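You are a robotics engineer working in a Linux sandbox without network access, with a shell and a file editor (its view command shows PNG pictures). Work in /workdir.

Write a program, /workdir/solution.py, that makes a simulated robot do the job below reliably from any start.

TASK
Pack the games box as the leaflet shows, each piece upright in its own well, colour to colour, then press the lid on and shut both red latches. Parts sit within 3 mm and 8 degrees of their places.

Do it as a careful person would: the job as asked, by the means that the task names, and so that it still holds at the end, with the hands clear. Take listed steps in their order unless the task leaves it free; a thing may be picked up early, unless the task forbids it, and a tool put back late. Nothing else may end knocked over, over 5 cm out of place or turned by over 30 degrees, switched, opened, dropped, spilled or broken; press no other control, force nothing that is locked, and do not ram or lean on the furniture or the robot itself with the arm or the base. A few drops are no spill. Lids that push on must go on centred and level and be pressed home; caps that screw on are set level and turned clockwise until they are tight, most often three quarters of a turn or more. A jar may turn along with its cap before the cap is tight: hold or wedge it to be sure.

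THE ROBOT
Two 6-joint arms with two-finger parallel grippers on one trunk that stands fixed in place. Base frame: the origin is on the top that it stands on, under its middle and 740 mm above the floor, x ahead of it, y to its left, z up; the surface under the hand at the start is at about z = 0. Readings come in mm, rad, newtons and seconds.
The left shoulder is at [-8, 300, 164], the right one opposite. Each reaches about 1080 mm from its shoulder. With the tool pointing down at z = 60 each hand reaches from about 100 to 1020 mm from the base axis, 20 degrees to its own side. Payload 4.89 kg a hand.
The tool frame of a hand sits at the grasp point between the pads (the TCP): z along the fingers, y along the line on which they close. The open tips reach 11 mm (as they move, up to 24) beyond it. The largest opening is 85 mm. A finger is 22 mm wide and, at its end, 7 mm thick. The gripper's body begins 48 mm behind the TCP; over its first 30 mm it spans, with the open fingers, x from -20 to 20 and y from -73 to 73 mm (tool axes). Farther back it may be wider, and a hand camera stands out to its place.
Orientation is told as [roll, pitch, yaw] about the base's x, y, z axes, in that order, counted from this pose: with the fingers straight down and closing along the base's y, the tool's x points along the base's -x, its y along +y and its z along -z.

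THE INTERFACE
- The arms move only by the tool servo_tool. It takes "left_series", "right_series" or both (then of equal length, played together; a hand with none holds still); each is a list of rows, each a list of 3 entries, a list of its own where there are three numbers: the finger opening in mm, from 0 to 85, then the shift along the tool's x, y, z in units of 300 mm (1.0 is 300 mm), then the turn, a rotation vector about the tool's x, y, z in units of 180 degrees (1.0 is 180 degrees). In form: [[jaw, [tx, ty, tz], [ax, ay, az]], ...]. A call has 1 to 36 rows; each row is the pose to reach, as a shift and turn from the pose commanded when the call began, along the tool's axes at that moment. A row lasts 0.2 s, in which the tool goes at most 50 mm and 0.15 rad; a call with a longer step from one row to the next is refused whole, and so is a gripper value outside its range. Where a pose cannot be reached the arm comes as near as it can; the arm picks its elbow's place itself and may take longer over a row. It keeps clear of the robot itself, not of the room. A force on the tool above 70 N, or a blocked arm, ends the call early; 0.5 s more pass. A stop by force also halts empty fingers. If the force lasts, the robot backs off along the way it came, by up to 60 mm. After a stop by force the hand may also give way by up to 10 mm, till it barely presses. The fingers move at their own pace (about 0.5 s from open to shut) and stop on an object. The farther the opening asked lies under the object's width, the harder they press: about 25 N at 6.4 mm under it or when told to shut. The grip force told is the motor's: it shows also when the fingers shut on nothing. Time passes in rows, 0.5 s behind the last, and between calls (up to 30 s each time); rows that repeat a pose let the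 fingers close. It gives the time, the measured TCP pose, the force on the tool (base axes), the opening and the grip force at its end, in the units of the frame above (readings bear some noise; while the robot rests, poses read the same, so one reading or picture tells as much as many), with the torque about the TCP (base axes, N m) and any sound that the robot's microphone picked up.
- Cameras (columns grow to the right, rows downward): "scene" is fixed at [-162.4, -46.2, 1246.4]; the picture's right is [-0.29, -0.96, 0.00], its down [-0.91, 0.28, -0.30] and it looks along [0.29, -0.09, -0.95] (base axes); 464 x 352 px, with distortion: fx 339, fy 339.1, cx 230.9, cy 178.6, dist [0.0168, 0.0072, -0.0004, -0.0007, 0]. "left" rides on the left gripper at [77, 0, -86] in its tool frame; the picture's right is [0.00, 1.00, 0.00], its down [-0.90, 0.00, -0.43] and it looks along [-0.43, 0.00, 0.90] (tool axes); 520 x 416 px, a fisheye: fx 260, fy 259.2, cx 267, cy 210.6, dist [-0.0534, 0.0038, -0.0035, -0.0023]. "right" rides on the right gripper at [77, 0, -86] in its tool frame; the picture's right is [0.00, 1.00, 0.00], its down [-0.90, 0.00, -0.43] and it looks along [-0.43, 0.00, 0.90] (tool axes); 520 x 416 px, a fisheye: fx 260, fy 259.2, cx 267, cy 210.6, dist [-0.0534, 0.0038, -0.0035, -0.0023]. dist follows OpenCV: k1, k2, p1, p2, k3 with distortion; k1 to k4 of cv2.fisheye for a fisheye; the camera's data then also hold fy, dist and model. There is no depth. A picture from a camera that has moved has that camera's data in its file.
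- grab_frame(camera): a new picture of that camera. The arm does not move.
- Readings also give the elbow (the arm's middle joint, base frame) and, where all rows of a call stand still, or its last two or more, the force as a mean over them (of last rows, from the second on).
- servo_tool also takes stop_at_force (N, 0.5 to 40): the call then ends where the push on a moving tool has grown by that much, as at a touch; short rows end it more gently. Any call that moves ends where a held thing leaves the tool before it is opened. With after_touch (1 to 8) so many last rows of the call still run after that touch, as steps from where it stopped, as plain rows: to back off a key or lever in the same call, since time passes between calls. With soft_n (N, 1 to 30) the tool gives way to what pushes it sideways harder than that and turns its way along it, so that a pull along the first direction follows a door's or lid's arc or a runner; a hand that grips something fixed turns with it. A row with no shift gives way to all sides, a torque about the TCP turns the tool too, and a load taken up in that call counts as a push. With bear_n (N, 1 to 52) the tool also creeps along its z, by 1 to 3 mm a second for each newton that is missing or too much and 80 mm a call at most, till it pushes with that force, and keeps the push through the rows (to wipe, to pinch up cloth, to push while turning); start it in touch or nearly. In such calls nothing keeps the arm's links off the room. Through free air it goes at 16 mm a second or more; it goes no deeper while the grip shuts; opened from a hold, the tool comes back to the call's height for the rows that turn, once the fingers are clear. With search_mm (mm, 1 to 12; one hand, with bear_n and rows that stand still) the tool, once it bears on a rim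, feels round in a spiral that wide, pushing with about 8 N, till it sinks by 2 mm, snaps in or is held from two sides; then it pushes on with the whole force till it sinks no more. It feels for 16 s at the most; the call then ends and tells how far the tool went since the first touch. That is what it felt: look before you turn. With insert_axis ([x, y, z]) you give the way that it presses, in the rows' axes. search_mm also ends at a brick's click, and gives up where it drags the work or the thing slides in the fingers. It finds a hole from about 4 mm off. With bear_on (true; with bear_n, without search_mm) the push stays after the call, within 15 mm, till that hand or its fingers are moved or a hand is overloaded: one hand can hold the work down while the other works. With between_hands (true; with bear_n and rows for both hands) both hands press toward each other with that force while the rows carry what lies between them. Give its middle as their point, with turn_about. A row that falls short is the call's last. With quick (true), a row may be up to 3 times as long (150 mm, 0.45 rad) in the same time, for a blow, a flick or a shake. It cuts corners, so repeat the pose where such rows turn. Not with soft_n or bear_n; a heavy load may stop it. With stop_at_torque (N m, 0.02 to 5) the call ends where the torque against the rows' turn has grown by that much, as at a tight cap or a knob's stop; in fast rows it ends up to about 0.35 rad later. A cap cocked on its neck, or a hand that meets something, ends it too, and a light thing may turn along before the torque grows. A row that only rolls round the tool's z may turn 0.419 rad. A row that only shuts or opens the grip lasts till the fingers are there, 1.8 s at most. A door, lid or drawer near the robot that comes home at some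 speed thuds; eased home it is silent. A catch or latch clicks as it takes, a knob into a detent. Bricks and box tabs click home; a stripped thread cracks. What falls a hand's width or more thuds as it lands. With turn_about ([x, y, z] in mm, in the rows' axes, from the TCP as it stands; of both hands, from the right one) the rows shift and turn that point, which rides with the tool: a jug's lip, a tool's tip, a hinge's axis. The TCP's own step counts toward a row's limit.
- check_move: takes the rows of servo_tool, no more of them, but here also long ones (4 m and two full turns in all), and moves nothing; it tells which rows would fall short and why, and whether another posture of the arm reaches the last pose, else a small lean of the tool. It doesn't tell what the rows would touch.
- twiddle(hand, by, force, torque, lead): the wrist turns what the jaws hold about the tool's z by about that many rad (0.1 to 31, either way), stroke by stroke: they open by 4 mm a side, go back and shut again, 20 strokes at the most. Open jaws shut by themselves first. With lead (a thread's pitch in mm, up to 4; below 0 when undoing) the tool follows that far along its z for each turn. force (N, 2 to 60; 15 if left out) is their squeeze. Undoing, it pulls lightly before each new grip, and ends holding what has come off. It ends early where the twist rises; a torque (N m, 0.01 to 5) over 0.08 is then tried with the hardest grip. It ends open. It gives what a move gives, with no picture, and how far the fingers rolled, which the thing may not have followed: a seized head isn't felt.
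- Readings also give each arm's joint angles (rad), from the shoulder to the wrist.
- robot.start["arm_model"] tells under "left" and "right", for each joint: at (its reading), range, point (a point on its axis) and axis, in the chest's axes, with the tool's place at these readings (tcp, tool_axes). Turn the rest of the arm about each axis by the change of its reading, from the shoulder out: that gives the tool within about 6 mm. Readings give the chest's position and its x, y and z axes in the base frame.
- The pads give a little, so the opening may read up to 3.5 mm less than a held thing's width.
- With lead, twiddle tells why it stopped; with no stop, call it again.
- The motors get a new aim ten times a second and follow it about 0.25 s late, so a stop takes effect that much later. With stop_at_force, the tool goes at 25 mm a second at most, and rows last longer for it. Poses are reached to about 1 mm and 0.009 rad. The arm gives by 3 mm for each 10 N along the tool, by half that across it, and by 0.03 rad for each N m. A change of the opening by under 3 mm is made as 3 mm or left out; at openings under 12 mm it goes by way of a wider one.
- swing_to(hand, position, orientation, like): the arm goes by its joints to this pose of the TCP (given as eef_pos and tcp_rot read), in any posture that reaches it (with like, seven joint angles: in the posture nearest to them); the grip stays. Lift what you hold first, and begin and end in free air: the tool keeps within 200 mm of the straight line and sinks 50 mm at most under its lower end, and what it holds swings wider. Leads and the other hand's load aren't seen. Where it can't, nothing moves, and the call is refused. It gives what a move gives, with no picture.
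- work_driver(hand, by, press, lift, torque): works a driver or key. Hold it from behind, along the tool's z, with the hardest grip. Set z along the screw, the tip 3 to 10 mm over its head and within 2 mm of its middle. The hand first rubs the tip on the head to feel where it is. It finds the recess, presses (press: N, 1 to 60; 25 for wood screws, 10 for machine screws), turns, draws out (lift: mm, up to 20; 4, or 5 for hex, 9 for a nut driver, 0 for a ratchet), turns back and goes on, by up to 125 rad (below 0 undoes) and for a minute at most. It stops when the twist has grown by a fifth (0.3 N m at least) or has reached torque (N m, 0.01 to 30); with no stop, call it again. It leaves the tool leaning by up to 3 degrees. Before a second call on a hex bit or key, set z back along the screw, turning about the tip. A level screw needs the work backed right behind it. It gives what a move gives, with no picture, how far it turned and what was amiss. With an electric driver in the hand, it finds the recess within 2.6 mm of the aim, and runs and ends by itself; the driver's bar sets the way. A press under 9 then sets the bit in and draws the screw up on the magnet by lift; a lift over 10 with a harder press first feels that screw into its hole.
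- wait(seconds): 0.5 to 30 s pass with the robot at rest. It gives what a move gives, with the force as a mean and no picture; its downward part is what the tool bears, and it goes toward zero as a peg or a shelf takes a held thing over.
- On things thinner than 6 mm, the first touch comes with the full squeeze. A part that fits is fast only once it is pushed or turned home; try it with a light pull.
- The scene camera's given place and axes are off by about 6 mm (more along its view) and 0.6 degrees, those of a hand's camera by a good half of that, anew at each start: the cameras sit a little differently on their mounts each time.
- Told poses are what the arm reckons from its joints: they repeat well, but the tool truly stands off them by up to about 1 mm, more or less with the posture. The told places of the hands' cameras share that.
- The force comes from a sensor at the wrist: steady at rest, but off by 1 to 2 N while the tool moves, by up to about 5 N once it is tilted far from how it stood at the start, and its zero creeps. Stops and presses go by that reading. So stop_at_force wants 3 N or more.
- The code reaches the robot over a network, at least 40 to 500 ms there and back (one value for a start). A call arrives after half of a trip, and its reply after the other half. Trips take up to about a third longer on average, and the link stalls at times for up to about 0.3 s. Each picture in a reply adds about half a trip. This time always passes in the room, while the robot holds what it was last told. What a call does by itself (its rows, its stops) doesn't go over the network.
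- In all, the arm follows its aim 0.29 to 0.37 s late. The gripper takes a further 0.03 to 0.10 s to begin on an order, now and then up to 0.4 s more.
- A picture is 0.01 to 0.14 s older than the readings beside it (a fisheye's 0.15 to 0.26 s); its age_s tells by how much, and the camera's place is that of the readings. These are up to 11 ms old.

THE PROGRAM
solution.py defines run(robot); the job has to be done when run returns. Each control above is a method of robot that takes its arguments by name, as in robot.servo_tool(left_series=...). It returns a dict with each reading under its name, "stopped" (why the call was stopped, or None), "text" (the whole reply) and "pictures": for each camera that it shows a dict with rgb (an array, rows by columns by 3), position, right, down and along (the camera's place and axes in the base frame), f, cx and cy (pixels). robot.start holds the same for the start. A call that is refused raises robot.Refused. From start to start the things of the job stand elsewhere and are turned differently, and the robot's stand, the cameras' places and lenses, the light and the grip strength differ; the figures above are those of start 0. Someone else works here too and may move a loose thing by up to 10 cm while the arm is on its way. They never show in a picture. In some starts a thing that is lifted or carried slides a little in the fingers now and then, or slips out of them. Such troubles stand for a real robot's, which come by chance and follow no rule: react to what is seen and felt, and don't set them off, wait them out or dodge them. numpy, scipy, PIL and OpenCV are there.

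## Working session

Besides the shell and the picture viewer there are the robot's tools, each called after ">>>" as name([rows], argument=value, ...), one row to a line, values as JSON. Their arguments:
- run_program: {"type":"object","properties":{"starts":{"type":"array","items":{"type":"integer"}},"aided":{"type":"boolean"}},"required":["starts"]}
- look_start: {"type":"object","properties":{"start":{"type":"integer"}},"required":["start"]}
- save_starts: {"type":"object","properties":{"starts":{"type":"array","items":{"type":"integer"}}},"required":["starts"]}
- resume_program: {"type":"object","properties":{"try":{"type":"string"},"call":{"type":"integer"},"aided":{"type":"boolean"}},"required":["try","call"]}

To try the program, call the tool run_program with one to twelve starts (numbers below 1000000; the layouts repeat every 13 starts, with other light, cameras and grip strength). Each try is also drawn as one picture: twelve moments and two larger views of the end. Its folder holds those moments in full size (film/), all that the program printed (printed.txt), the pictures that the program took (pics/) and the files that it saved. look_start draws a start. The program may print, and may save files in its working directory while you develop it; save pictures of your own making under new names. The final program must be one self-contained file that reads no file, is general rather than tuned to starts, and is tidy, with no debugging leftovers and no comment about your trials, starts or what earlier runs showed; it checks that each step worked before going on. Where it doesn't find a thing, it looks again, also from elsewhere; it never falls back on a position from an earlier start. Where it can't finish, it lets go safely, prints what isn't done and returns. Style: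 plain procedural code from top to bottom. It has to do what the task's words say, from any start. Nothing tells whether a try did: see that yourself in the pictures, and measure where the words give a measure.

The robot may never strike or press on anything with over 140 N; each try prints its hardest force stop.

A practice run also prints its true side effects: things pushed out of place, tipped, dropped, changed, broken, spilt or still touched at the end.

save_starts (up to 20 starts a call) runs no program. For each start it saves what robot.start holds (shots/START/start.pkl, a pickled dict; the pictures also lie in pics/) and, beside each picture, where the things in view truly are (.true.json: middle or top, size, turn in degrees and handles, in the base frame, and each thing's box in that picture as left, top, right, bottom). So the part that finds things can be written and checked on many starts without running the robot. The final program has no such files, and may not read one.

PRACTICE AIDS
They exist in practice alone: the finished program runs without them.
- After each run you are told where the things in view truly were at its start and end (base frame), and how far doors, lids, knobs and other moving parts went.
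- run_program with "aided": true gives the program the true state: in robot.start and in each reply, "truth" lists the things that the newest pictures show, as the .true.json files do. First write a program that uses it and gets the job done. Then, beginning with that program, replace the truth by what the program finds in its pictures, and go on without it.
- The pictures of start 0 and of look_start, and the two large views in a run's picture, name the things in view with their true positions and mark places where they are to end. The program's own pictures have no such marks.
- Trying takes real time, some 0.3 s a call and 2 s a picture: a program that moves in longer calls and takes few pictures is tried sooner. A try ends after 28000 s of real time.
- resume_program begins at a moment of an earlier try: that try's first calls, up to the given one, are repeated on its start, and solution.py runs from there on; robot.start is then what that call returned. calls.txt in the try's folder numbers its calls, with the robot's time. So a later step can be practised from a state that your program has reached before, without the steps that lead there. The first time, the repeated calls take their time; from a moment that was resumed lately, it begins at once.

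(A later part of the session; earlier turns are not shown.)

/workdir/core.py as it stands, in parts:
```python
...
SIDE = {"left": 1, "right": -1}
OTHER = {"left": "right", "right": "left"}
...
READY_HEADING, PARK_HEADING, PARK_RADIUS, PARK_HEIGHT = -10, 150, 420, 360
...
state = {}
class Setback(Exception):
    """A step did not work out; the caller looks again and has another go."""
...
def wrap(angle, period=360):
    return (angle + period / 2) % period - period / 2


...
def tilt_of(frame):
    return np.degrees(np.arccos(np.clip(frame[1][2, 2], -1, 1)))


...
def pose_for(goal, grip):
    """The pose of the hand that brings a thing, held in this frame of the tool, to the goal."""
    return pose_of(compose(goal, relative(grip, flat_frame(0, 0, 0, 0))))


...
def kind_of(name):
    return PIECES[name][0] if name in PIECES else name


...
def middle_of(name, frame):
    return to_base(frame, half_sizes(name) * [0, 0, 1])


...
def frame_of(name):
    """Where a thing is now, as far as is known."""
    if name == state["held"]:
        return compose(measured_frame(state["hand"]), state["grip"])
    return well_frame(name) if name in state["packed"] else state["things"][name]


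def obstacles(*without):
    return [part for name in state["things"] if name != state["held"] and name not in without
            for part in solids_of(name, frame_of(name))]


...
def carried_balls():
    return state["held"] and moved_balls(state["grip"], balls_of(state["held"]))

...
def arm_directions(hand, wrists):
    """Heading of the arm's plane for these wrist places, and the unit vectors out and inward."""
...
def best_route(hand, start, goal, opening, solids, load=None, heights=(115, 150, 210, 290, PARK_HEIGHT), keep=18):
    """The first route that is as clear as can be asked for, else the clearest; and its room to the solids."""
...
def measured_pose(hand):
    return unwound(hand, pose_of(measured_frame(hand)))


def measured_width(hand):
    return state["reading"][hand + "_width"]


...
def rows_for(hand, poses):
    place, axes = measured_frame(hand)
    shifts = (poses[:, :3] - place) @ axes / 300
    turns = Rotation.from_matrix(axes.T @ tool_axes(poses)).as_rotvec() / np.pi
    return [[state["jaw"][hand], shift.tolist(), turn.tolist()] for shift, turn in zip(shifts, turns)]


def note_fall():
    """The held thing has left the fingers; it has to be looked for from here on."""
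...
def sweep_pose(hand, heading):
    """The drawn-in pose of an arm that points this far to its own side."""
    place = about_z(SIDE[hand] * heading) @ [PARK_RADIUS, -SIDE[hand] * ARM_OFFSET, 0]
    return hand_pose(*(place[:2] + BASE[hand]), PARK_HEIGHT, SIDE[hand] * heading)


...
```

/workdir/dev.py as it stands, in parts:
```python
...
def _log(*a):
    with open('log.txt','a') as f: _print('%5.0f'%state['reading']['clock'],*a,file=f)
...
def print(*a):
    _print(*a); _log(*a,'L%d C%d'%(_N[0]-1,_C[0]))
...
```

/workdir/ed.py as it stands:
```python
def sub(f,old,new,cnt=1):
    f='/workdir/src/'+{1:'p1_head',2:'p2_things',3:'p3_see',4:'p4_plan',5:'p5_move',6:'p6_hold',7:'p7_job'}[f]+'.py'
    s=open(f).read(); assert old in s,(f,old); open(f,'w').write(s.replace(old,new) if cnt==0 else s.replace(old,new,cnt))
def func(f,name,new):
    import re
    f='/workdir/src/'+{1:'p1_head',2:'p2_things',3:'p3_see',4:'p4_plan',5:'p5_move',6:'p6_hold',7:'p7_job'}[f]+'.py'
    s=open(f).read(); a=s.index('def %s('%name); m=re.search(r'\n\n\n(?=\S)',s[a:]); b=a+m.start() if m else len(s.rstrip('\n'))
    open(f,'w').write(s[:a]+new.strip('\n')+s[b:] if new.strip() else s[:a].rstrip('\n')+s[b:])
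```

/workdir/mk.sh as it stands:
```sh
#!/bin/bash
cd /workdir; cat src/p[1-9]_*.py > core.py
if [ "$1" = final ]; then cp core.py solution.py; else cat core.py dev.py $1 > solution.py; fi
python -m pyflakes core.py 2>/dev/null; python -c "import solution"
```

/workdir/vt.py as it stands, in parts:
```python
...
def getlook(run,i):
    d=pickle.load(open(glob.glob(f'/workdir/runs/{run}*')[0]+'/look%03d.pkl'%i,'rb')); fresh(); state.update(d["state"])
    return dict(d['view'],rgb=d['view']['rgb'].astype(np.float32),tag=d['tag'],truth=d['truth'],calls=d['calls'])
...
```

>>> resume_program(try="037_start26", call=372, aided=true)

```text
start 26: the program ran to its end; ended at 2188 s after 923 calls; force stops 0; side effects: none; picture: runs/039_start26/film.png
truly, at the start (base frame, mm): games box middle [200.0, 97.0, 29.0], turned 108.0 degrees; wooden insert middle [491.0, -269.0, 19.0], turned -37.0 degrees; pawn middle [209.0, -344.0, 20.0], turned -93.0 degrees; pawn middle [236.0, -115.0, 20.0], turned -90.0 degrees; pawn middle [246.0, -205.0, 20.0], turned 142.0 degrees; pawn middle [411.0, 100.0, 20.0], turned -169.0 degrees; die middle [40.0, -155.0, 11.0], turned 27.0 degrees; counter tub middle [179.0, -178.0, 17.0], turned -19.0 degrees; die middle [225.0, -390.0, 11.0], turned -116.0 degrees; counter tub middle [164.0, -329.0, 17.0], turned -20.0 degrees; sand timer middle [363.0, -37.0, 21.0], turned 81.0 degrees; card pack middle [427.0, -19.0, 21.0], turned 151.0 degrees; dice shaker middle [225.0, -286.0, 20.0], turned -5.0 degrees; games box lid middle [313.0, 409.0, 10.0], turned -172.0 degrees; games box left latch middle [248.0, -48.0, 32.0], turned to 118.1 degrees (shut 0.0, open 120.0); games box leaflet middle [582.0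, 119.0, 133.0], turned -90.0 degrees
truly, at the end (base frame, mm): games box middle [200.0, 96.0, 29.0], turned 108.0 degrees; wooden insert middle [200.0, 95.0, 23.0], turned 109.0 degrees; pawn middle [209.0, -344.0, 20.0], turned -93.0 degrees; pawn middle [252.0, 88.0, 28.0], turned -131.0 degrees; pawn middle [238.0, 130.0, 28.0], turned 131.0 degrees; pawn middle [224.0, 172.0, 28.0], turned -31.0 degrees; die middle [227.0, 16.0, 19.0], turned -162.0 degrees; counter tub middle [215.0, 52.0, 25.0], turned -144.0 degrees; die middle [225.0, -390.0, 11.0], turned -116.0 degrees; counter tub middle [163.0, -329.0, 17.0], turned -20.0 degrees; sand timer middle [502.0, -300.0, 12.0], turned 58.0 degrees; card pack middle [159.0, 76.0, 29.0], turned -71.0 degrees; dice shaker middle [387.0, -229.0, 17.0], turned -22.0 degrees; games box lid middle [313.0, 410.0, 9.0], turned -172.0 degrees; games box leaflet middle [582.0, 119.0, 133.0], turned -90.0 degrees; linen box lid middle [190.0, -712.0, 10.0], turned -180.0 degrees
truly, parts that move: games box left latch turns from 0 (shut) to 120 (open) degrees: 118.1 at the start, 118.1 to 118.5 on the way, 118.5 at the end; games box right latch turns from 0 (shut) to 120 (open) degrees: 118.2 at the start, 118.2 to 118.5 on the way, 118.5 at the end
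m cannot go that way
Setback: no clear route
Setback: no clear route
Setback: no clear route
Setback: no clear route
Setback: the left arm cannot go that way
Setback: the left arm cannot go that way
Setback: the left arm cannot go that way
Setback: the left arm cannot go that way
Setback: the left arm cannot go that way
Setback: the left arm cannot go that way
Setback: the left arm cannot go that way
Setback: the left arm cannot go that way
Setback: the left arm cannot go that way
Setback: the left arm cannot go that way
Setback: the left arm cannot go that way
Setback: the left arm cannot go that way
Setback: the left arm cannot go that way
Setback: the left arm cannot go that way
Setback: the left arm cannot go that way
Setback: the left arm cannot go that way
Setback: the left arm cannot go that way
Setback: no clear route
Setback: no clear route
Setback: row 1 steps farther than a row can; nothing moved
Setback: row 1 steps farther than a row can; nothing moved
Setback: row 1 steps farther than a row can; nothing moved
Setback: row 1 steps farther than a row can; nothing moved
Setback: row 1 steps farther than a row can; nothing moved
Setback: row 1 steps farther than a row can; nothing moved
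Setback: row 1 steps farther than a row can; nothing moved
Setback: row 1 steps farther than a row can; nothing moved
Setback: row 1 steps farther than a row can; nothing moved
Setback: row 1 steps farther than a row can; nothing moved
Setback: row 1 steps farther than a row can; nothing moved
Setback: row 1 steps farther than a row can; nothing moved
^^^^^^^
  File "solution.py", line 1496, in check_contents
    views = [observe(robot, hand, "insert") for hand in (OTHER[state["hand"]], state["hand"])]
             ~~~~~~~^^^^^^^^^^^^^^^^^^^^^^^
  File "solution.py", line 1093, in observe
    bring_in(robot, hand)
    ~~~~~~~~^^^^^^^^^^^^^
  File "solution.py", line 1106, in bring_in
    use_hand(robot, hand)
    ~~~~~~~~^^^^^^^^^^^^^
  File "solution.py", line 1008, in use_hand
    state["reading"] = robot.servo_tool(**series)
                       ~~~~~~~~~~~~~~~~^^^^^^^^^^
  File "solution.py", line 1707, in f
    _C[0]+=1; o=getattr(s.r,k)(**kw)
                ~~~~~~~~~~~~~~^^^^^^
           ~~~~~~~~~~~~^^
Refused: row 1 steps farther than a row can; nothing moved

cpu 304 looks 143 calls 1295
```

```bash
cd /workdir && head -3 runs/037*/calls.txt; tail -3 runs/037*/calls.txt; wc -l runs/037*/calls.txt; head -3 runs/039*/calls.txt; head -8 runs/039*/log.txt | cut -c1-200; head -5 runs/038*/log.txt | cut -c1-200
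```

```text
1 0.1 s check_move
2 3.5 s servo_tool
3 9.9 s servo_tool
370 684.6 s servo_tool
371 685.7 s wait
372 685.8 s grab_frame
372 runs/037_start26/calls.txt
1 0.1 s check_move
2 3.5 s servo_tool
3 9.9 s servo_tool
  685 search first die (165.2,-139.0,11.0,134.5) L0
  715 examine first die [ 173.5 -131.    11.2] tilt 89 L4 C394
  715       TRUE [173.0, -131.0, 11.0] tilt 90 yaw -46.0 err [ 0.5 -0.   0.2]
  739 take first die left [ 178.2 -126.4   28.8 -136.3  -21.8    0.1] w22.1 dx-9.7 L5 C409
  740    set_down first die tilt 0 [ 164.8 -168.6   18.  -150.6   67.     0. ]
  753 lower 1.8 at [ 164.8 -168.6   18.  -150.6   67.     0. ] miss [ 0.3 -0.3] L5
  762 search first die (178.3,-160.9,0.0,120.2) L6
  784 examine first die [ 178.9 -160.8   11. ] tilt 0 L10 C442
  561       short fall short: row 35, 36 (row 35: the arm would meet the other arm; short by 28.0 mm and 0.0 rad; no clear posture reaches the last pose from here; it does with t at [526.3 557.  360.9
  561 Setback: the left arm cannot go that way L-1 C375
  572 search first die (226.8,-389.7,0.0,61.8) L0
  587       short fall short: row 9, 10 (row 9: the arm would meet the other arm; short by 8.0 mm and 0.0 rad; no clear posture reaches the last pose from here; it does with the  at [ 250.  -367.2   7
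  587 Setback: the left arm cannot go that way L2 C392
```

```bash
cd /workdir && cut -c1-230 runs/039*/log.txt | sed 's/ no clear posture.* at / at /; s/fall short: //' | awk '!/cannot go that way/' | sed -n 9,75p
```

```text
  784       TRUE [178.0, -161.0, 11.0] tilt 0 yaw -60.0 err [0.9 0.2 0. ]
  801 take first die left [ 178.9 -161.3   36.6   30.3   -0.1    0.3] w22.1 dx-0.1 L11 C455
  816 lower -0.4 at [227.1  18.   44.6 -71.4   0.    0. ] miss [ 0.2 -0.4] L12
  827 search second die (214.5,-382.7,11.0,41.9) L14
  827       short row 23, 24, 25 (row 23: the arm would meet the other arm; short by 6.0 mm and 0.105 rad; at [ 404.  -293.7  218.3   48.4   -0.     0.3]
  835 search second die (226.8,-389.9,0.0,61.9) L15
  835       short row 15, 16, 17, 18, 19, 20, 21, 22, 23 (row 15: the arm would meet the other arm; short by 10.0 mm and 0.14 rad; at [ 119.3 -220.9  199.5    0.1   10.    -0.1]
  839       short row 10, 11, 12, 13, 14 (row 10: the arm would meet the other arm; short by 25.0 mm and 0.0 rad; at [ 119.3 -220.9  199.5    0.1   10.    -0.1]
  842       short row 15, 16, 17 (row 15: the arm would meet the other arm; short by 17.0 mm and 0.0 rad; at [ 119.3 -220.9  199.5    0.1   10.    -0.1]
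  847 search second die (226.2,-389.7,0.0,62.1) L16
  847       short row 21, 22, 23 (row 21: the arm would meet the other arm; short by 16.0 mm and 0.14 rad; at [ 120.2 -219.7  200.1    0.1   10.    -0.1]
  854 search second die (226.3,-389.8,0.0,151.6) L17
  854       short row 15, 16, 17, 18, 19, 20, 21, 22, 23 (row 15: the arm would meet the other arm; short by 7.0 mm and 0.087 rad; at [ 120.2 -219.7  200.1    0.1   10.    -0.1]
  861 search second die (226.3,-389.6,0.0,60.3) L18
  861       short row 21, 22, 23 (row 21: the arm would meet the other arm; short by 11.0 mm and 0.087 rad; at [ 119.6 -220.5  200.2   -0.2    9.7    0.4]
  868 search second die (226.4,-389.9,0.0,61.0) L19
  868       short row 23 (row 23: the arm would meet the other arm; short by 14.0 mm and 0.07 rad; at [ 120.7 -220.2  200.2   -0.3   10.1   -0.2]
  875 search second die (226.5,-390.1,0.0,61.5) L20
  875       short row 23 (row 23: the arm would meet the other arm; short by 14.0 mm and 0.07 rad; at [ 119.6 -220.4  199.2    0.3   10.2    0.3]
  882 search second die (226.6,-389.5,0.0,63.0) L21
  882       short row 8, 9, 10, 11, 12, 13, 14, 15, 16, 17, 18, 19, 20, 21, 22, 23 (row 8: the arm would meet the other arm; short by 10.0 mm and 0.087 rad; no clear  at [ 119.2 -219.3  200.2    0.2    9.6   -0.1]
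  889 search second die (226.4,-389.5,0.0,60.8) L22
  889       short row 8, 9, 10, 11, 12, 13, 14, 15, 16, 17, 18, 19, 20, 21, 22, 23 (row 8: the arm would meet the other arm; short by 6.0 mm and 0.07 rad; no clear po at [ 120.3 -220.1  200.1   -0.3   10.1   -0.3]
  896 search second die (227.0,-389.6,0.0,150.9) L23
  896       short row 21, 22 (row 21: the arm would meet the other arm; short by 12.0 mm and 0.052 rad; at [ 120.4 -220.2  200.1    0.3   10.2    0.2]
  902 search second die (226.6,-389.9,0.0,61.0) L24
  902 Setback: no clear route L24 C551
  909 search second die (226.5,-389.7,0.0,151.5) L25
  909 Setback: no clear route L25 C557
  915 search second die (226.6,-390.0,0.0,61.3) L26
  915 Setback: no clear route L26 C563
  919 search purple tub (164.6,-327.8,0.0,36.1) L27
  919       short row 23 (row 23: the arm would meet the other arm; short by 7.0 mm and 0.175 rad; at [ 120.  -219.9  199.7    0.3   10.2    0.3]
  927 search purple tub (164.4,-327.7,0.0,46.7) L28
  934       short row 2, 3, 4, 5, 6, 7 (row 2: the arm would meet the other arm; short by 8.0 mm and 0.087 rad; at [ 178.9 -282.5  115.1 -151.4    1.8   -0.2]
  944 search purple tub (164.3,-327.4,0.0,1.1) L29
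  953       short row 3, 4, 5, 6, 7 (row 3: the arm would meet the other arm; short by 7.0 mm and 0.035 rad; at [ 171.  -239.4  149.5 -151.2    1.6   -0.3]
  963 search purple tub (164.5,-327.8,0.0,35.7) L30
  963       short row 15, 16, 17, 18, 19, 20, 21, 22, 23 (row 15: the arm would meet the other arm; short by 7.0 mm and 0.157 rad; at [ 120.1 -219.7  199.8   -0.1   10.1    0.1]
  971 search purple tub (164.3,-327.8,0.0,0.5) L31
  971       short row 11, 12, 13, 14, 15, 16, 17, 18, 19, 20, 21, 22, 23 (row 11: the arm would meet the other arm; short by 10.0 mm and 0.157 rad; at [ 120.1 -219.7  199.8   -0.1   10.1    0.1]
  979 search purple tub (164.2,-327.2,0.0,34.2) L32
  979       short row 22, 23 (row 22: the arm would meet the other arm; short by 3.0 mm and 0.07 rad; at [ 120.5 -220.5  200.     0.2   10.    -0.3]
  988 search purple tub (163.8,-327.9,0.0,34.4) L33
  996       short row 3, 4, 5, 6, 7 (row 3: the arm would meet the other arm; short by 10.0 mm and 0.052 rad; at [ 171.8 -239.6  115.2 -151.1    1.7    0. ]
 1006 search purple tub (164.1,-327.3,0.0,35.5) L34
 1013       short row 2, 3, 4, 5, 6, 7 (row 2: the arm would meet the other arm; short by 7.0 mm and 0.07 rad; at [ 177.9 -282.8  150.5 -151.3    1.5    0.2]
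 1023 search purple tub (164.3,-327.4,0.0,34.6) L35
 1023 Setback: no clear route L35 C631
 1030 search purple tub (164.5,-327.4,0.0,34.6) L36
 1030 Setback: no clear route L36 C637
 1038 search purple tub (164.3,-327.5,0.0,35.6) L37
 1038 Setback: no clear route L37 C643
 1046 search purple tub (164.5,-327.4,0.0,34.9) L38
 1046 Setback: no clear route L38 C649
 1056 search orange tub (394.2,223.2,13.5,-169.1) L39
 1082 examine orange tub [377.5 219.8  13.8] tilt 86 L43 C669
 1082       TRUE [376.0, 219.0, 13.0] tilt 89 yaw -75.0 err [1.5 0.8 0.8]
 1099 take orange tub left [366.8 217.3  29.4  13.1 -21.8  -0.1] w26.9 dx-19.7 L44 C679
 1100    set_down orange tub tilt 0 [380.  234.7  29.1  90.   64.   -0. ]
 1110 lower 1.0 at [380.  234.7  29.1  90.   64.   -0. ] miss [0.3 0.2] L44
 1118 search orange tub (379.7,222.1,-12.4,176.5) L45
 1150 examine orange tub [379.8 220.3  17. ] tilt 0 L49 C710
 1150       TRUE [379.0, 220.0, 17.0] tilt 0 yaw 61.0 err [0.8 0.3 0. ]
 1175 take orange tub left [379.7 220.5  40.1 118.   -0.1   0.2] w26.9 dx0.3 L50 C723
 1193 lower -0.6 at [215.6  52.5  48.1 -86.4   0.    0. ] miss [ 0.2 -0.3] L51
 1214 take blue pawn left [411.7 100.3  39.4 -74.7  -0.2   0. ] w14.0 dx-0.1 L53 C753
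```

```bash
cd /workdir && python - <<'E'
from vt import *
for i in (0,1,5,14):
    v=getlook('039',i); r=state['reading']; print(i,state['hand'],measured_pose('left'),measured_pose('right'),np.array(r['right_joint angles']),np.array(r['left_joint angles']))
E
sed -n 373,392p runs/039*/calls.txt | tr '\n' ';'
```

```text
0 left [ 172.78 -121.47  219.33   38.5     0.29   -0.11] [ 179.66 -890.3   278.74  -82.91   16.73   24.01] [-1.76  0.12  0.    1.59  1.31  1.26 -0.32] [1.12 0.15 0.   1.74 1.89 1.57 1.79]
1 left [ 204.88 -139.88   70.64 -194.82    0.11   -0.11] [ 179.66 -890.2   278.74  -82.91   16.73   24.01] [-1.76  0.12  0.    1.59  1.31  1.26 -0.32] [ 1.09  0.38  0.    1.87  2.25  1.57 -2.31]
5 left [ 178.42 -126.88   73.94 -135.79  -21.77    0.06] [ 179.66 -890.2   278.74  -82.91   16.73   24.01] [-1.76  0.12  0.    1.59  1.31  1.26 -0.32] [ 0.95  0.29  0.    2.06  2.42  1.19 -1.41]
14 left [ 404.03 -293.69  218.33   48.41   -0.      0.29] [ 179.66 -890.3   278.74  -82.91   16.73   24.01] [-1.76  0.12  0.    1.59  1.31  1.26 -0.32] [0.95 0.75 0.   0.85 1.6  1.57 1.8 ]
373 680.9 s check_move;374 683.7 s servo_tool;375 684.9 s wait;376 685.0 s grab_frame;377 686.9 s check_move;378 692.2 s servo_tool;379 692.4 s check_move;380 696.0 s servo_tool;381 697.1 s wait;382 697.2 s grab_frame;383 697.5 s check_move;384 701.8 s servo_tool;385 703.0 s wait;386 703.1 s grab_frame;387 703.7 s check_move;388 708.1 s servo_tool;389 709.2 s wait;390 709.4 s grab_frame;391 709.8 s check_move;392 714.2 s servo_tool;
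```

```bash
cd /workdir && python - <<'E'
from ed import *
func(5,'use_hand','''
def heading_of(hand):
    """How far an arm points to its own side."""
    return wrap(SIDE[hand] * arm_directions(hand, measured_pose(hand)[:3])[0] - 60) + 60


def sweep(robot, headings):
    """Swing drawn-in arms round their bases. Returns why the robot stopped early, or None."""
    poses = {hand: [sweep_pose(hand, step) for step in np.linspace(heading_of(hand), heading, 28)]
             for hand, heading in headings.items()}
    state["reading"] = robot.servo_tool(**{hand + "_series": rows_for(hand, np.array(poses[hand])) for hand in poses})
    return state["reading"]["stopped"]


def use_hand(robot, hand):
    """Only one arm is over the table at a time; the other waits behind its base."""
    if state["hand"] == hand:
        return
    other = OTHER[hand]
    travel(robot, other, sweep_pose(other, max(heading_of(other), READY_HEADING)))
    if state["hand"] is None:
        sweep(robot, {other: PARK_HEADING})
    elif sweep(robot, {other: PARK_HEADING, hand: READY_HEADING}):
        sweep(robot, {other: READY_HEADING, hand: PARK_HEADING})
        raise Setback("the arms could not change places")
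    state["hand"] = hand
''')
E
cat > inj.py <<'E'
_rng=[None]; _done=set(); _P=0.55
_travel=travel
def travel(robot,hand,goal,opening=None,**k):
    import sys
    name=state['held']
    if _rng[0] is None: _rng[0]=np.random.default_rng(int(robot.start['pictures']['scene']['rgb'].sum())+_SEED)
    r=_rng[0]
    if name and name not in _done and sys._getframe(1).f_code.co_name!='set_down':
        _done.add(name)
        if r.random()<_PS.get(name,_P):
            width=max(state["jaw"][hand], measured_width(hand))
            route,_=best_route(hand,measured_pose(hand),goal,width,obstacles(),carried_balls(),**k)
            n=min(r.integers(0,len(route)),32); route=np.vstack([route,[route[-1]]*3])[:n+3]
            rows=rows_for(hand,route)
            for row in rows[n:]: row[0]=min(width+20,85.)
            state['jaw'][hand]=min(width+20,85.)
            state['reading']=robot.servo_tool(**{hand+'_series':rows})
            _log('   INJECT',name,'row',n,'of',len(route),measured_pose(hand))
            note_fall()
    _travel(robot,hand,goal,opening,**k)
def truly(name):
    c=middle_of(name,frame_of(name))
    T=[t for TT in _T[-3:] for t in TT if t['name']=={'die':'die','tub':'counter tub','pawn':'pawn','shaker':'dice shaker','timer':'sand timer','cards':'card pack','lid':'games box lid','insert':'wooden insert'}[kind_of(name)]]
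    if not T: return
    t=min(T,key=lambda t:np.linalg.norm(np.array(t['centre'])-c))
    _log('      TRUE',t['centre'],'tilt',t['tilt'],'yaw',t['yaw'],'err',c-t['centre'])
_ex=examine
def examine(robot,name):
    _ex(robot,name); truly(name)
_sd=set_down
def set_down(robot,hand,goal):
    _log('   set_down',state['held'],'tilt %.0f'%tilt_of(goal),pose_for(goal,state['grip'])); _sd(robot,hand,goal)
_SEED=0; _PS={'insert':0,'lid':0}
E
./mk.sh inj.py
```

```text
(no output)
```

>>> run_program(starts=[28,29,32,36], aided=true)

```text
start 28: the program ran to its end; ended at 2238 s after 379 calls; force stops 0; side effects: none; picture: runs/040_start28/film.png
truly, at the start (base frame, mm): games box middle [255.0, 159.0, 29.0], turned -90.0 degrees; wooden insert middle [559.0, -199.0, 19.0], turned -20.0 degrees; pawn middle [242.0, -110.0, 20.0], turned 28.0 degrees; pawn middle [76.0, -187.0, 20.0], turned 72.0 degrees; pawn middle [235.0, -183.0, 20.0], turned -176.0 degrees; pawn middle [52.0, 63.0, 20.0], turned -41.0 degrees; die middle [392.0, 204.0, 11.0], turned -165.0 degrees; counter tub middle [188.0, -71.0, 17.0], turned 175.0 degrees; counter tub middle [389.0, -19.0, 17.0], turned 164.0 degrees; sand timer middle [176.0, -9.0, 21.0], turned 120.0 degrees; card pack middle [407.0, 97.0, 21.0], turned 16.0 degrees; dice shaker middle [36.0, -81.0, 20.0], turned 31.0 degrees; games box lid middle [292.0, 464.0, 10.0], turned -178.0 degrees; games box leaflet middle [580.0, 140.0, 133.0], turned -88.0 degrees; games box right latch middle [255.0, 7.0, 32.0], turned to 118.0 degrees (shut 0.0, open 120.0); fan rotor middle [355.0, 655.0, 7.0], turned -90.0 degrees
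truly, at the end (base frame, mm): games box middle [255.0, 159.0, 29.0], turned -90.0 degrees; wooden insert middle [502.0, -251.0, 19.0], turned -18.0 degrees; pawn middle [242.0, -110.0, 20.0], turned 28.0 degrees; pawn middle [76.0, -187.0, 20.0], turned 72.0 degrees; pawn middle [235.0, -183.0, 20.0], turned -176.0 degrees; pawn middle [52.0, 63.0, 20.0], turned -41.0 degrees; die middle [392.0, 204.0, 11.0], turned -165.0 degrees; counter tub middle [188.0, -71.0, 17.0], turned 175.0 degrees; die middle [6.0, -243.0, 11.0], turned -161.0 degrees; counter tub middle [389.0, -19.0, 17.0], turned 164.0 degrees; sand timer middle [176.0, -9.0, 21.0], turned 120.0 degrees; card pack middle [407.0, 97.0, 21.0], turned 16.0 degrees; dice shaker middle [36.0, -81.0, 20.0], turned 31.0 degrees; games box lid middle [292.0, 464.0, 10.0], turned -178.0 degrees; games box leaflet middle [580.0, 140.0, 133.0], turned -88.0 degrees; games box right latch middle [255.0, 7.0, 32.0], turned to 118.0 degrees (shut 0.0, open 120.0)
truly, parts that move: games box right latch turns from 0 (shut) to 120 (open) degrees: 118 at the start, 118 to 118 on the way, 118 at the end; games box left latch turns from 0 (shut) to 120 (open) degrees: 118 at the start, 118 to 118 on the way, 118 at the end
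Setback: the insert is not to be seen in its place
Setback: the insert is nowhere to be seen
Setback: the insert is nowhere to be seen
Setback: the insert is nowhere to be seen
Setback: the insert is nowhere to be seen
Setback: the insert is nowhere to be seen
Not done: first die, second die, purple tub, orange tub, blue pawn, green pawn, yellow pawn, red pawn, shaker, timer, cards, the insert, the pieces, the check of the pieces, the lid, pressing the lid home, the latches, sliding the box back
cpu 2374 looks 85 calls 379

start 29: the program ran to its end; ended at 2366 s after 1322 calls; force stops 0; side effects: none; picture: runs/040_start29/film.png
truly, at the start (base frame, mm): games box middle [251.0, 45.0, 29.0], turned -92.0 degrees; wooden insert middle [517.0, -343.0, 19.0], turned -164.0 degrees; pawn middle [141.0, -142.0, 20.0], turned 140.0 degrees; pawn middle [202.0, -305.0, 20.0], turned 121.0 degrees; pawn middle [397.0, -71.0, 20.0], turned 19.0 degrees; pawn middle [-11.0, -267.0, 20.0], turned -51.0 degrees; die middle [365.0, -145.0, 11.0], turned -154.0 degrees; counter tub middle [28.0, -109.0, 17.0], turned 3.0 degrees; die middle [264.0, -389.0, 11.0], turned 4.0 degrees; counter tub middle [33.0, -182.0, 17.0], turned -155.0 degrees; sand timer middle [242.0, -195.0, 21.0], turned -179.0 degrees; card pack middle [204.0, -400.0, 21.0], turned -84.0 degrees; dice shaker middle [292.0, -209.0, 20.0], turned 100.0 degrees; games box lid middle [298.0, 349.0, 10.0], turned 180.0 degrees; games box leaflet middle [571.0, 98.0, 133.0], turned -90.0 degrees; cedar block middle [385.0, -820.0, 9.0], turned 98.0 degrees
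truly, at the end (base frame, mm): games box middle [249.0, 43.0, 29.0], turned -92.0 degrees; wooden insert middle [248.0, 41.0, 23.0], turned -92.0 degrees; pawn middle [203.0, 109.0, 28.0], turned -38.0 degrees; pawn middle [78.0, -153.0, 9.0], turned -64.0 degrees; pawn middle [359.0, -34.0, 9.0], turned 24.0 degrees; pawn middle [198.0, -24.0, 28.0], turned -4.0 degrees; die middle [251.0, 123.0, 19.0], turned 177.0 degrees; counter tub middle [249.0, 86.0, 25.0], turned 31.0 degrees; die middle [245.0, -41.0, 19.0], turned -2.0 degrees; counter tub middle [246.0, -4.0, 25.0], turned -158.0 degrees; sand timer middle [295.0, 110.0, 29.0], turned 9.0 degrees; card pack middle [293.0, 43.0, 29.0], turned -92.0 degrees; dice shaker middle [290.0, -26.0, 28.0], turned 141.0 degrees; games box lid middle [298.0, 349.0, 10.0], turned 180.0 degrees; games box right latch middle [244.0, -110.0, 32.0], turned to 118.6 degrees (shut 0.0, open 120.0); games box leaflet middle [571.0, 98.0, 133.0], turned -90.0 degrees
truly, parts that move: games box right latch turns from 0 (shut) to 120 (open) degrees: 118 at the start, 118 to 118.6 on the way, 118.6 at the end; games box left latch turns from 0 (shut) to 120 (open) degrees: 118 at the start, 118 to 118.5 on the way, 118.5 at the end
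Setback: the first die slipped out of the fingers
Setback: the blue pawn slipped out of the fingers
Setback: the green pawn slipped out of the fingers
Setback: no room to take the green pawn
Setback: no room to take the green pawn
Setback: no room to take the green pawn
Setback: no room to take the green pawn
Setback: no room to take the green pawn
Setback: the yellow pawn slipped out of the fingers
Setback: no room to take the yellow pawn
Setback: no room to take the yellow pawn
Setback: no room to take the yellow pawn
Setback: no room to take the yellow pawn
Setback: no room to take the yellow pawn
Setback: the red pawn slipped out of the fingers
Setback: the shaker slipped out of the fingers
Setback: the timer slipped out of the fingers
Setback: the cards slipped out of the fingers
Setback: no room to take the green pawn
Setback: no room to take the green pawn
Setback: no room to take the green pawn
Setback: no room to take the green pawn
Setback: no room to take the green pawn
Setback: no room to take the green pawn
Not done: green pawn, yellow pawn, the check of the pieces, the lid, pressing the lid home, the latches, sliding the box back
cpu 321 looks 205 calls 1322

start 32: the program ran to its end; ended at 2371 s after 1211 calls; force stops 0; side effects: none; picture: runs/040_start32/film.png
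truly, at the start (base frame, mm): games box middle [303.0, 182.0, 29.0], turned -180.0 degrees; wooden insert middle [535.0, -229.0, 19.0], turned 142.0 degrees; pawn middle [284.0, -120.0, 20.0], turned -81.0 degrees; pawn middle [55.0, -105.0, 20.0], turned 114.0 degrees; pawn middle [141.0, -142.0, 20.0], turned 30.0 degrees; pawn middle [207.0, 3.0, 20.0], turned -179.0 degrees; die middle [365.0, -219.0, 11.0], turned -48.0 degrees; counter tub middle [86.0, 21.0, 17.0], turned 97.0 degrees; die middle [180.0, -253.0, 11.0], turned 141.0 degrees; counter tub middle [66.0, -197.0, 17.0], turned -39.0 degrees; sand timer middle [382.0, 4.0, 21.0], turned 35.0 degrees; card pack middle [208.0, -115.0, 21.0], turned 108.0 degrees; dice shaker middle [292.0, -14.0, 20.0], turned -59.0 degrees; games box lid middle [281.0, 408.0, 10.0], turned -179.0 degrees; games box leaflet middle [549.0, 158.0, 133.0], turned -91.0 degrees; games box left latch middle [456.0, 182.0, 33.0], turned to 117.8 degrees (shut 0.0, open 120.0)
truly, at the end (base frame, mm): games box middle [304.0, 177.0, 29.0], turned 179.0 degrees; wooden insert middle [306.0, 179.0, 23.0], turned 179.0 degrees; pawn middle [374.0, 224.0, 28.0], turned 142.0 degrees; pawn middle [300.0, 211.0, 26.0], turned 157.0 degrees; pawn middle [286.0, 226.0, 28.0], turned 16.0 degrees; pawn middle [242.0, 228.0, 28.0], turned -63.0 degrees; die middle [224.0, 180.0, 19.0], turned 89.0 degrees; counter tub middle [352.0, 178.0, 25.0], turned -53.0 degrees; die middle [389.0, 177.0, 19.0], turned 88.0 degrees; counter tub middle [261.0, 180.0, 25.0], turned -10.0 degrees; sand timer middle [376.0, 132.0, 29.0], turned -98.0 degrees; card pack middle [309.0, 134.0, 29.0], turned 179.0 degrees; dice shaker middle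 [239.0, 136.0, 28.0], turned 70.0 degrees; games box lid middle [281.0, 408.0, 10.0], turned -179.0 degrees; games box left latch middle [457.0, 174.0, 32.0], turned to 118.1 degrees (shut 0.0, open 120.0); games box right latch middle [152.0, 181.0, 32.0], turned to 118.9 degrees (shut 0.0, open 120.0)
truly, parts that move: games box left latch turns from 0 (shut) to 120 (open) degrees: 117.8 at the start, 117.8 to 118.4 on the way, 118.1 at the end; games box right latch turns from 0 (shut) to 120 (open) degrees: 118.1 at the start, 118.1 to 118.9 on the way, 118.9 at the end
Setback: the blue pawn slipped out of the fingers
Setback: the green pawn slipped out of the fingers
Setback: the yellow pawn slipped out of the fingers
Setback: no room to take the yellow pawn
Setback: no room to take the yellow pawn
Setback: no room to take the yellow pawn
Setback: no room to take the yellow pawn
Setback: no room to take the yellow pawn
Setback: the shaker slipped out of the fingers
Setback: it is not clear how the shaker lies
Setback: the timer slipped out of the fingers
Setback: the cards slipped out of the fingers
Setback: the fingers met something over the cards
Setback: no room to take the yellow pawn
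Setback: no room to take the yellow pawn
Setback: no room to take the yellow pawn
Setback: no room to take the yellow pawn
Setback: no room to take the yellow pawn
Setback: no room to take the yellow pawn
Not done: yellow pawn, the check of the pieces, the lid, pressing the lid home, the latches, sliding the box back
cpu 494 looks 187 calls 1211

start 36: the program ran to its end; ended at 2460 s after 1308 calls; force stops 0; side effects: none; picture: runs/040_start36/film.png
truly, at the start (base frame, mm): games box middle [286.0, 16.0, 29.0], turned -88.0 degrees; wooden insert middle [461.0, -321.0, 19.0], turned -81.0 degrees; pawn middle [58.0, -69.0, 20.0], turned -123.0 degrees; pawn middle [100.0, -163.0, 20.0], turned -161.0 degrees; pawn middle [263.0, -244.0, 20.0], turned 28.0 degrees; pawn middle [203.0, -372.0, 20.0], turned -153.0 degrees; die middle [155.0, -16.0, 11.0], turned -73.0 degrees; counter tub middle [283.0, -333.0, 17.0], turned 100.0 degrees; die middle [432.0, -90.0, 11.0], turned -160.0 degrees; counter tub middle [426.0, -22.0, 17.0], turned -64.0 degrees; sand timer middle [14.0, -233.0, 21.0], turned 80.0 degrees; card pack middle [232.0, -175.0, 21.0], turned 84.0 degrees; dice shaker middle [312.0, -207.0, 20.0], turned 79.0 degrees; games box lid middle [311.0, 322.0, 10.0], turned -176.0 degrees; games box leaflet middle [585.0, 89.0, 133.0], turned -90.0 degrees; tennis ball middle [324.0, -511.0, 38.0], turned 85.0 degrees
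truly, at the end (base frame, mm): games box middle [287.0, 12.0, 29.0], turned -90.0 degrees; wooden insert middle [286.0, 14.0, 23.0], turned -90.0 degrees; pawn middle [57.0, -21.0, 9.0], turned 178.0 degrees; pawn middle [240.0, 36.0, 28.0], turned 156.0 degrees; pawn middle [239.0, -8.0, 28.0], turned 12.0 degrees; pawn middle [236.0, -50.0, 29.0], turned -161.0 degrees; die middle [147.0, 65.0, 11.0], turned -74.0 degrees; counter tub middle [286.0, 58.0, 25.0], turned -111.0 degrees; die middle [286.0, -69.0, 22.0], turned 0.0 degrees; counter tub middle [286.0, -31.0, 25.0], turned -157.0 degrees; sand timer middle [331.0, 83.0, 29.0], turned -161.0 degrees; card pack middle [251.0, -61.0, 39.0], turned 54.0 degrees; dice shaker middle [330.0, -53.0, 28.0], turned -132.0 degrees; games box lid middle [311.0, 322.0, 10.0], turned -176.0 degrees; games box right latch middle [286.0, -140.0, 32.0], turned to 120.0 degrees (shut 0.0, open 120.0); games box left latch middle [288.0, 164.0, 32.0], turned to 120.0 degrees (shut 0.0, open 120.0)
truly, parts that move: games box left latch turns from 0 (shut) to 120 (open) degrees: 118 at the start, 118 to 120 on the way, 120 at the end; games box right latch turns from 0 (shut) to 120 (open) degrees: 118 at the start, 118 to 120 on the way, 120 at the end
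Setback: the first die slipped out of the fingers
Setback: the fingers met something over the first die
Setback: the fingers met something over the first die
Setback: the fingers met something over the first die
Setback: it is not clear how the first die lies
Setback: the fingers met something over the first die
Setback: the second die does not go into its well
Setback: the second die does not go into its well
Setback: the second die does not go into its well
Setback: the fingers missed the second die
Setback: the second die does not go into its well
Setback: the second die does not go into its well
Setback: the blue pawn slipped out of the fingers
Setback: the red pawn slipped out of the fingers
Setback: no room to take the red pawn
Setback: no room to take the red pawn
Setback: no room to take the red pawn
Setback: no room to take the red pawn
Setback: no room to take the red pawn
Setback: the cards slipped out of the fingers
Setback: it is not clear how the cards lies
Setback: no room to take the cards
Setback: it is not clear how the cards lies
Setback: it is not clear how the cards lies
Setback: it is not clear how the cards lies
Setback: no room to take the first die
Setback: no room to take the first die
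Setback: no room to take the first die
Setback: no room to take the first die
Setback: no room to take the first die
Setback: no room to take the first die
Not done: first die, second die, red pawn, cards, the check of the pieces, the lid, pressing the lid home, the latches, sliding the box back
cpu 363 looks 206 calls 1308
```

```bash
cd /workdir; grep -v "short\|heard" runs/040_start28/log.txt | cut -c1-150 | sed -n 2,6p; for s in 29 32 36; do echo == $s; grep -v "short\|heard\| search \|lower\|no room" runs/040_start$s/log.txt | cut -c1-130 | awk '/INJECT|TRUE|set_down|Setback|examine/' | grep -v "slipped out" | awk '{k=$2$3$4$5$6; if(!(k in s) || $2=="set_down"){s[k]=1; print}}' | cut -c1-120 | grep -v examine; done
```

```text
  101 mount_from [ 1.5  3.4 -5.7] [-0.41, 0.48, -0.06] q0.89
  116 Setback: the insert is not to be seen in its place L11 C54
  512 Setback: the insert is nowhere to be seen L26 C121
  939 Setback: the insert is nowhere to be seen L40 C184
 1355 Setback: the insert is nowhere to be seen L55 C249
== 29
  180    INJECT first die row 2 of 5 [342.4 -90.6 150.  109.6   0.5   0.1]
  216       TRUE [364.0, -145.0, 11.0] tilt 0 yaw -159.0 err [0.  0.4 0. ]
  458    INJECT blue pawn row 6 of 9 [ 135.2 -181.4  148.8 -156.8   -0.     0.1]
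  500       TRUE [99.0, -198.0, 9.0] tilt 96 yaw -31.0 err [ 0.2 -0.7  0.6]
  528    set_down blue pawn tilt 0 [ 421.6 -250.6   35.6 -150.    73.8    0. ]
  576       TRUE [440.0, -240.0, 20.0] tilt 0 yaw -61.0 err [ 1.1 -0.9  0.5]
  656    INJECT green pawn row 4 of 7 [285.6 -16.6 150.3 193.9   0.2   0.2]
  693       TRUE [359.0, -34.0, 9.0] tilt 96 yaw 24.0 err [ 0.4 -0.1  0.3]
  887    INJECT yellow pawn row 4 of 7 [ 204.  -158.2  148.7   74.1   22.4   -0.1]
  924       TRUE [237.0, -227.0, 9.0] tilt 96 yaw 127.0 err [-0.6  0.2  0.2]
 1138    INJECT red pawn row 3 of 6 [173.8 -14.4 115.6 149.1   0.2   0.1]
 1176       TRUE [134.0, -139.0, 9.0] tilt 96 yaw 147.0 err [ 0.6 -0.1  0.2]
 1214    set_down red pawn tilt 0 [ 421.4 -250.7   37.2 -150.    66.1    0. ]
 1267       TRUE [439.0, -238.0, 20.0] tilt 0 yaw -72.0 err [ 0.7 -0.8  0.5]
 1353    INJECT shaker row 5 of 8 [ 291.8 -168.7  149.7   99.     0.5    0.1]
 1392       TRUE [318.0, -171.0, 17.0] tilt 90 yaw 128.0 err [0.8 0.3 0.1]
 1424    set_down shaker tilt 0 [ 400.  -227.1   33.3   90.    68.1   -0. ]
 1483       TRUE [400.0, -240.0, 20.0] tilt 0 yaw -49.0 err [-0.3  0.2  0. ]
 1567    INJECT timer row 18 of 21 [296.1 113.5 104.4  42.7  -0.1  -0.2]
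 1599       TRUE [294.0, 124.0, 29.0] tilt 79 yaw -34.0 err [ 0.5 -1.1  0. ]
 1633    set_down timer tilt 0 [ 400.  -204.8   38.4   90.    69.    -0. ]
 1690       TRUE [399.0, -221.0, 21.0] tilt 0 yaw 101.0 err [ 0.3 -0.1 -0. ]
 1759    INJECT cards row 9 of 12 [ 250.2 -178.3  150.3    1.5   29.9   -0.4]
 1794       TRUE [254.0, -246.0, 8.0] tilt 90 yaw -65.0 err [ 0.2 -0.4  1. ]
 1832    set_down cards tilt 0 [ 433.9 -229.3   44.1  -60.4  -30.4    0. ]
 1880       TRUE [440.0, -241.0, 21.0] tilt 0 yaw -150.0 err [-0.1  0.7  0. ]
== 32
  349    INJECT blue pawn row 6 of 9 [219.   92.9 149.4  57.1  -0.1  -0. ]
  427       TRUE [69.0, 142.0, 9.0] tilt 96 yaw -116.0 err [-0.1  0.6  0.7]
  462    set_down blue pawn tilt 0 [ 400.  -184.6   51.   -90.   -27.7   -0. ]
  510       TRUE [400.0, -201.0, 20.0] tilt 0 yaw -27.0 err [-0.3 -0.1  0.5]
  572    INJECT green pawn row 4 of 7 [187.2 -17.6 150.6 120.1   0.2   0.2]
  608       TRUE [156.0, -108.0, 20.0] tilt 0 yaw 77.0 err [-1.   0.4  0.5]
  678    INJECT yellow pawn row 17 of 20 [326.5 228.8 104.5  75.   -0.4   0. ]
  714       TRUE [297.0, 213.0, 26.0] tilt 96 yaw 159.0 err [-0.3  0.6  1.1]
 1021    INJECT shaker row 6 of 9 [277.6  25.8 150.5 103.4  -0.2   0. ]
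 1062 Setback: it is not clear how the shaker lies L88 C586
 1106       TRUE [222.0, 43.0, 20.0] tilt 0 yaw -36.0 err [-0.4  0.4  0. ]
 1183    INJECT timer row 27 of 30 [374.4 115.7 149.9  -8.4   0.3   0.5]
 1215       TRUE [337.0, 123.0, 30.0] tilt 90 yaw -101.0 err [1.  0.7 0.4]
 1259    set_down timer tilt 90 [319.6 -40.5  23.1 -60.   -0.    2.9]
 1306       TRUE [318.0, -36.0, 12.0] tilt 90 yaw 120.0 err [-0.2  0.1  0.5]
 1338    set_down timer tilt 0 [307.4 -32.7  41.9 -30.  -43.6   0. ]
 1386       TRUE [320.0, -41.0, 21.0] tilt 0 yaw 121.0 err [-0.4 -0.4  0. ]
 1467    INJECT cards row 12 of 15 [307.  135.4 106.8  -0.5  -0.    0.1]
 1501       TRUE [306.0, 125.0, 32.0] tilt 53 yaw 178.0 err [ 4.8 -1.4 -3.6]
 1540 Setback: the fingers met something over the cards L124 C839
 1579       TRUE [306.0, 124.0, 32.0] tilt 53 yaw 178.0 err [ 1.2 -0.8 -3.8]
 1620    set_down cards tilt 90 [ 289.6  -31.6   23.3 -143.6   26.2    7.3]
 1676       TRUE [284.0, -37.0, 8.0] tilt 90 yaw -59.0 err [-1.2 -0.2  0.6]
 1718    set_down cards tilt 0 [300.  -85.8  42.  -90.1 -37.9  -0. ]
 1766       TRUE [300.0, -100.0, 21.0] tilt 0 yaw 180.0 err [0.2 0.  0. ]
 1896       TRUE [300.0, 211.0, 26.0] tilt 96 yaw 157.0 err [-0.2  0.4  1. ]
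== 36
  180    INJECT first die row 7 of 10 [328.2  40.9 150.1  70.1  -0.2  -0.3]
  215       TRUE [285.0, -66.0, 26.0] tilt 51 yaw 2.0 err [-0.2 -1.1 -3.8]
  238 Setback: the fingers met something over the first die L20 C123
  421 Setback: it is not clear how the first die lies L41 C228
  524 Setback: the second die does not go into its well L49 C285
  526    set_down second die tilt 0 [ 150.5  -18.2   37.3 -162.8    0.     0. ]
  572       TRUE [155.0, -16.0, 11.0] tilt 0 yaw -73.0 err [-0.1 -1.   0. ]
  623    set_down second die tilt 0 [151.1 -18.2  37.5  17.1   0.    0. ]
  676       TRUE [156.0, -16.0, 11.0] tilt 0 yaw -73.0 err [-0.2 -1.2  0. ]
  726    set_down second die tilt 0 [150.7 -18.7  36.8  16.7   0.    0. ]
  776       TRUE [156.0, -17.0, 11.0] tilt 0 yaw -73.0 err [ 0.4 -1.1 -0. ]
  797 Setback: the fingers missed the second die L69 C452
  836       TRUE [148.0, 66.0, 11.0] tilt 0 yaw -73.0 err [-0.4 -0.9  0. ]
  885    set_down second die tilt 0 [147.5  65.1  37.   17.    0.    0. ]
  934       TRUE [147.0, 65.0, 11.0] tilt 0 yaw -73.0 err [ 0.3 -0.8 -0. ]
  988    set_down second die tilt 0 [147.5  64.3  36.7  16.3   0.    0. ]
 1124    INJECT blue pawn row 0 of 3 [ 207.2 -369.8  115.3   67.8   11.9   -0.1]
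 1160       TRUE [203.0, -372.0, 20.0] tilt 0 yaw -150.0 err [-0.4 -1.1  0.5]
 1378    INJECT red pawn row 2 of 5 [101.1 -63.9 114.7  95.    0.4  -0.2]
 1407       TRUE [57.0, -21.0, 9.0] tilt 96 yaw 178.0 err [ 0.8 -0.8  0.2]
 1702    INJECT cards row 5 of 8 [330.7  15.8 115.3  89.7   0.3   0.1]
 1802       TRUE [251.0, -61.0, 39.0] tilt 38 yaw 54.0 err [ -2.1   1.6 -10.6]
 2082       TRUE [286.0, -69.0, 22.0] tilt 45 yaw 0.0 err [ 0.9 -1.  -1.2]
```

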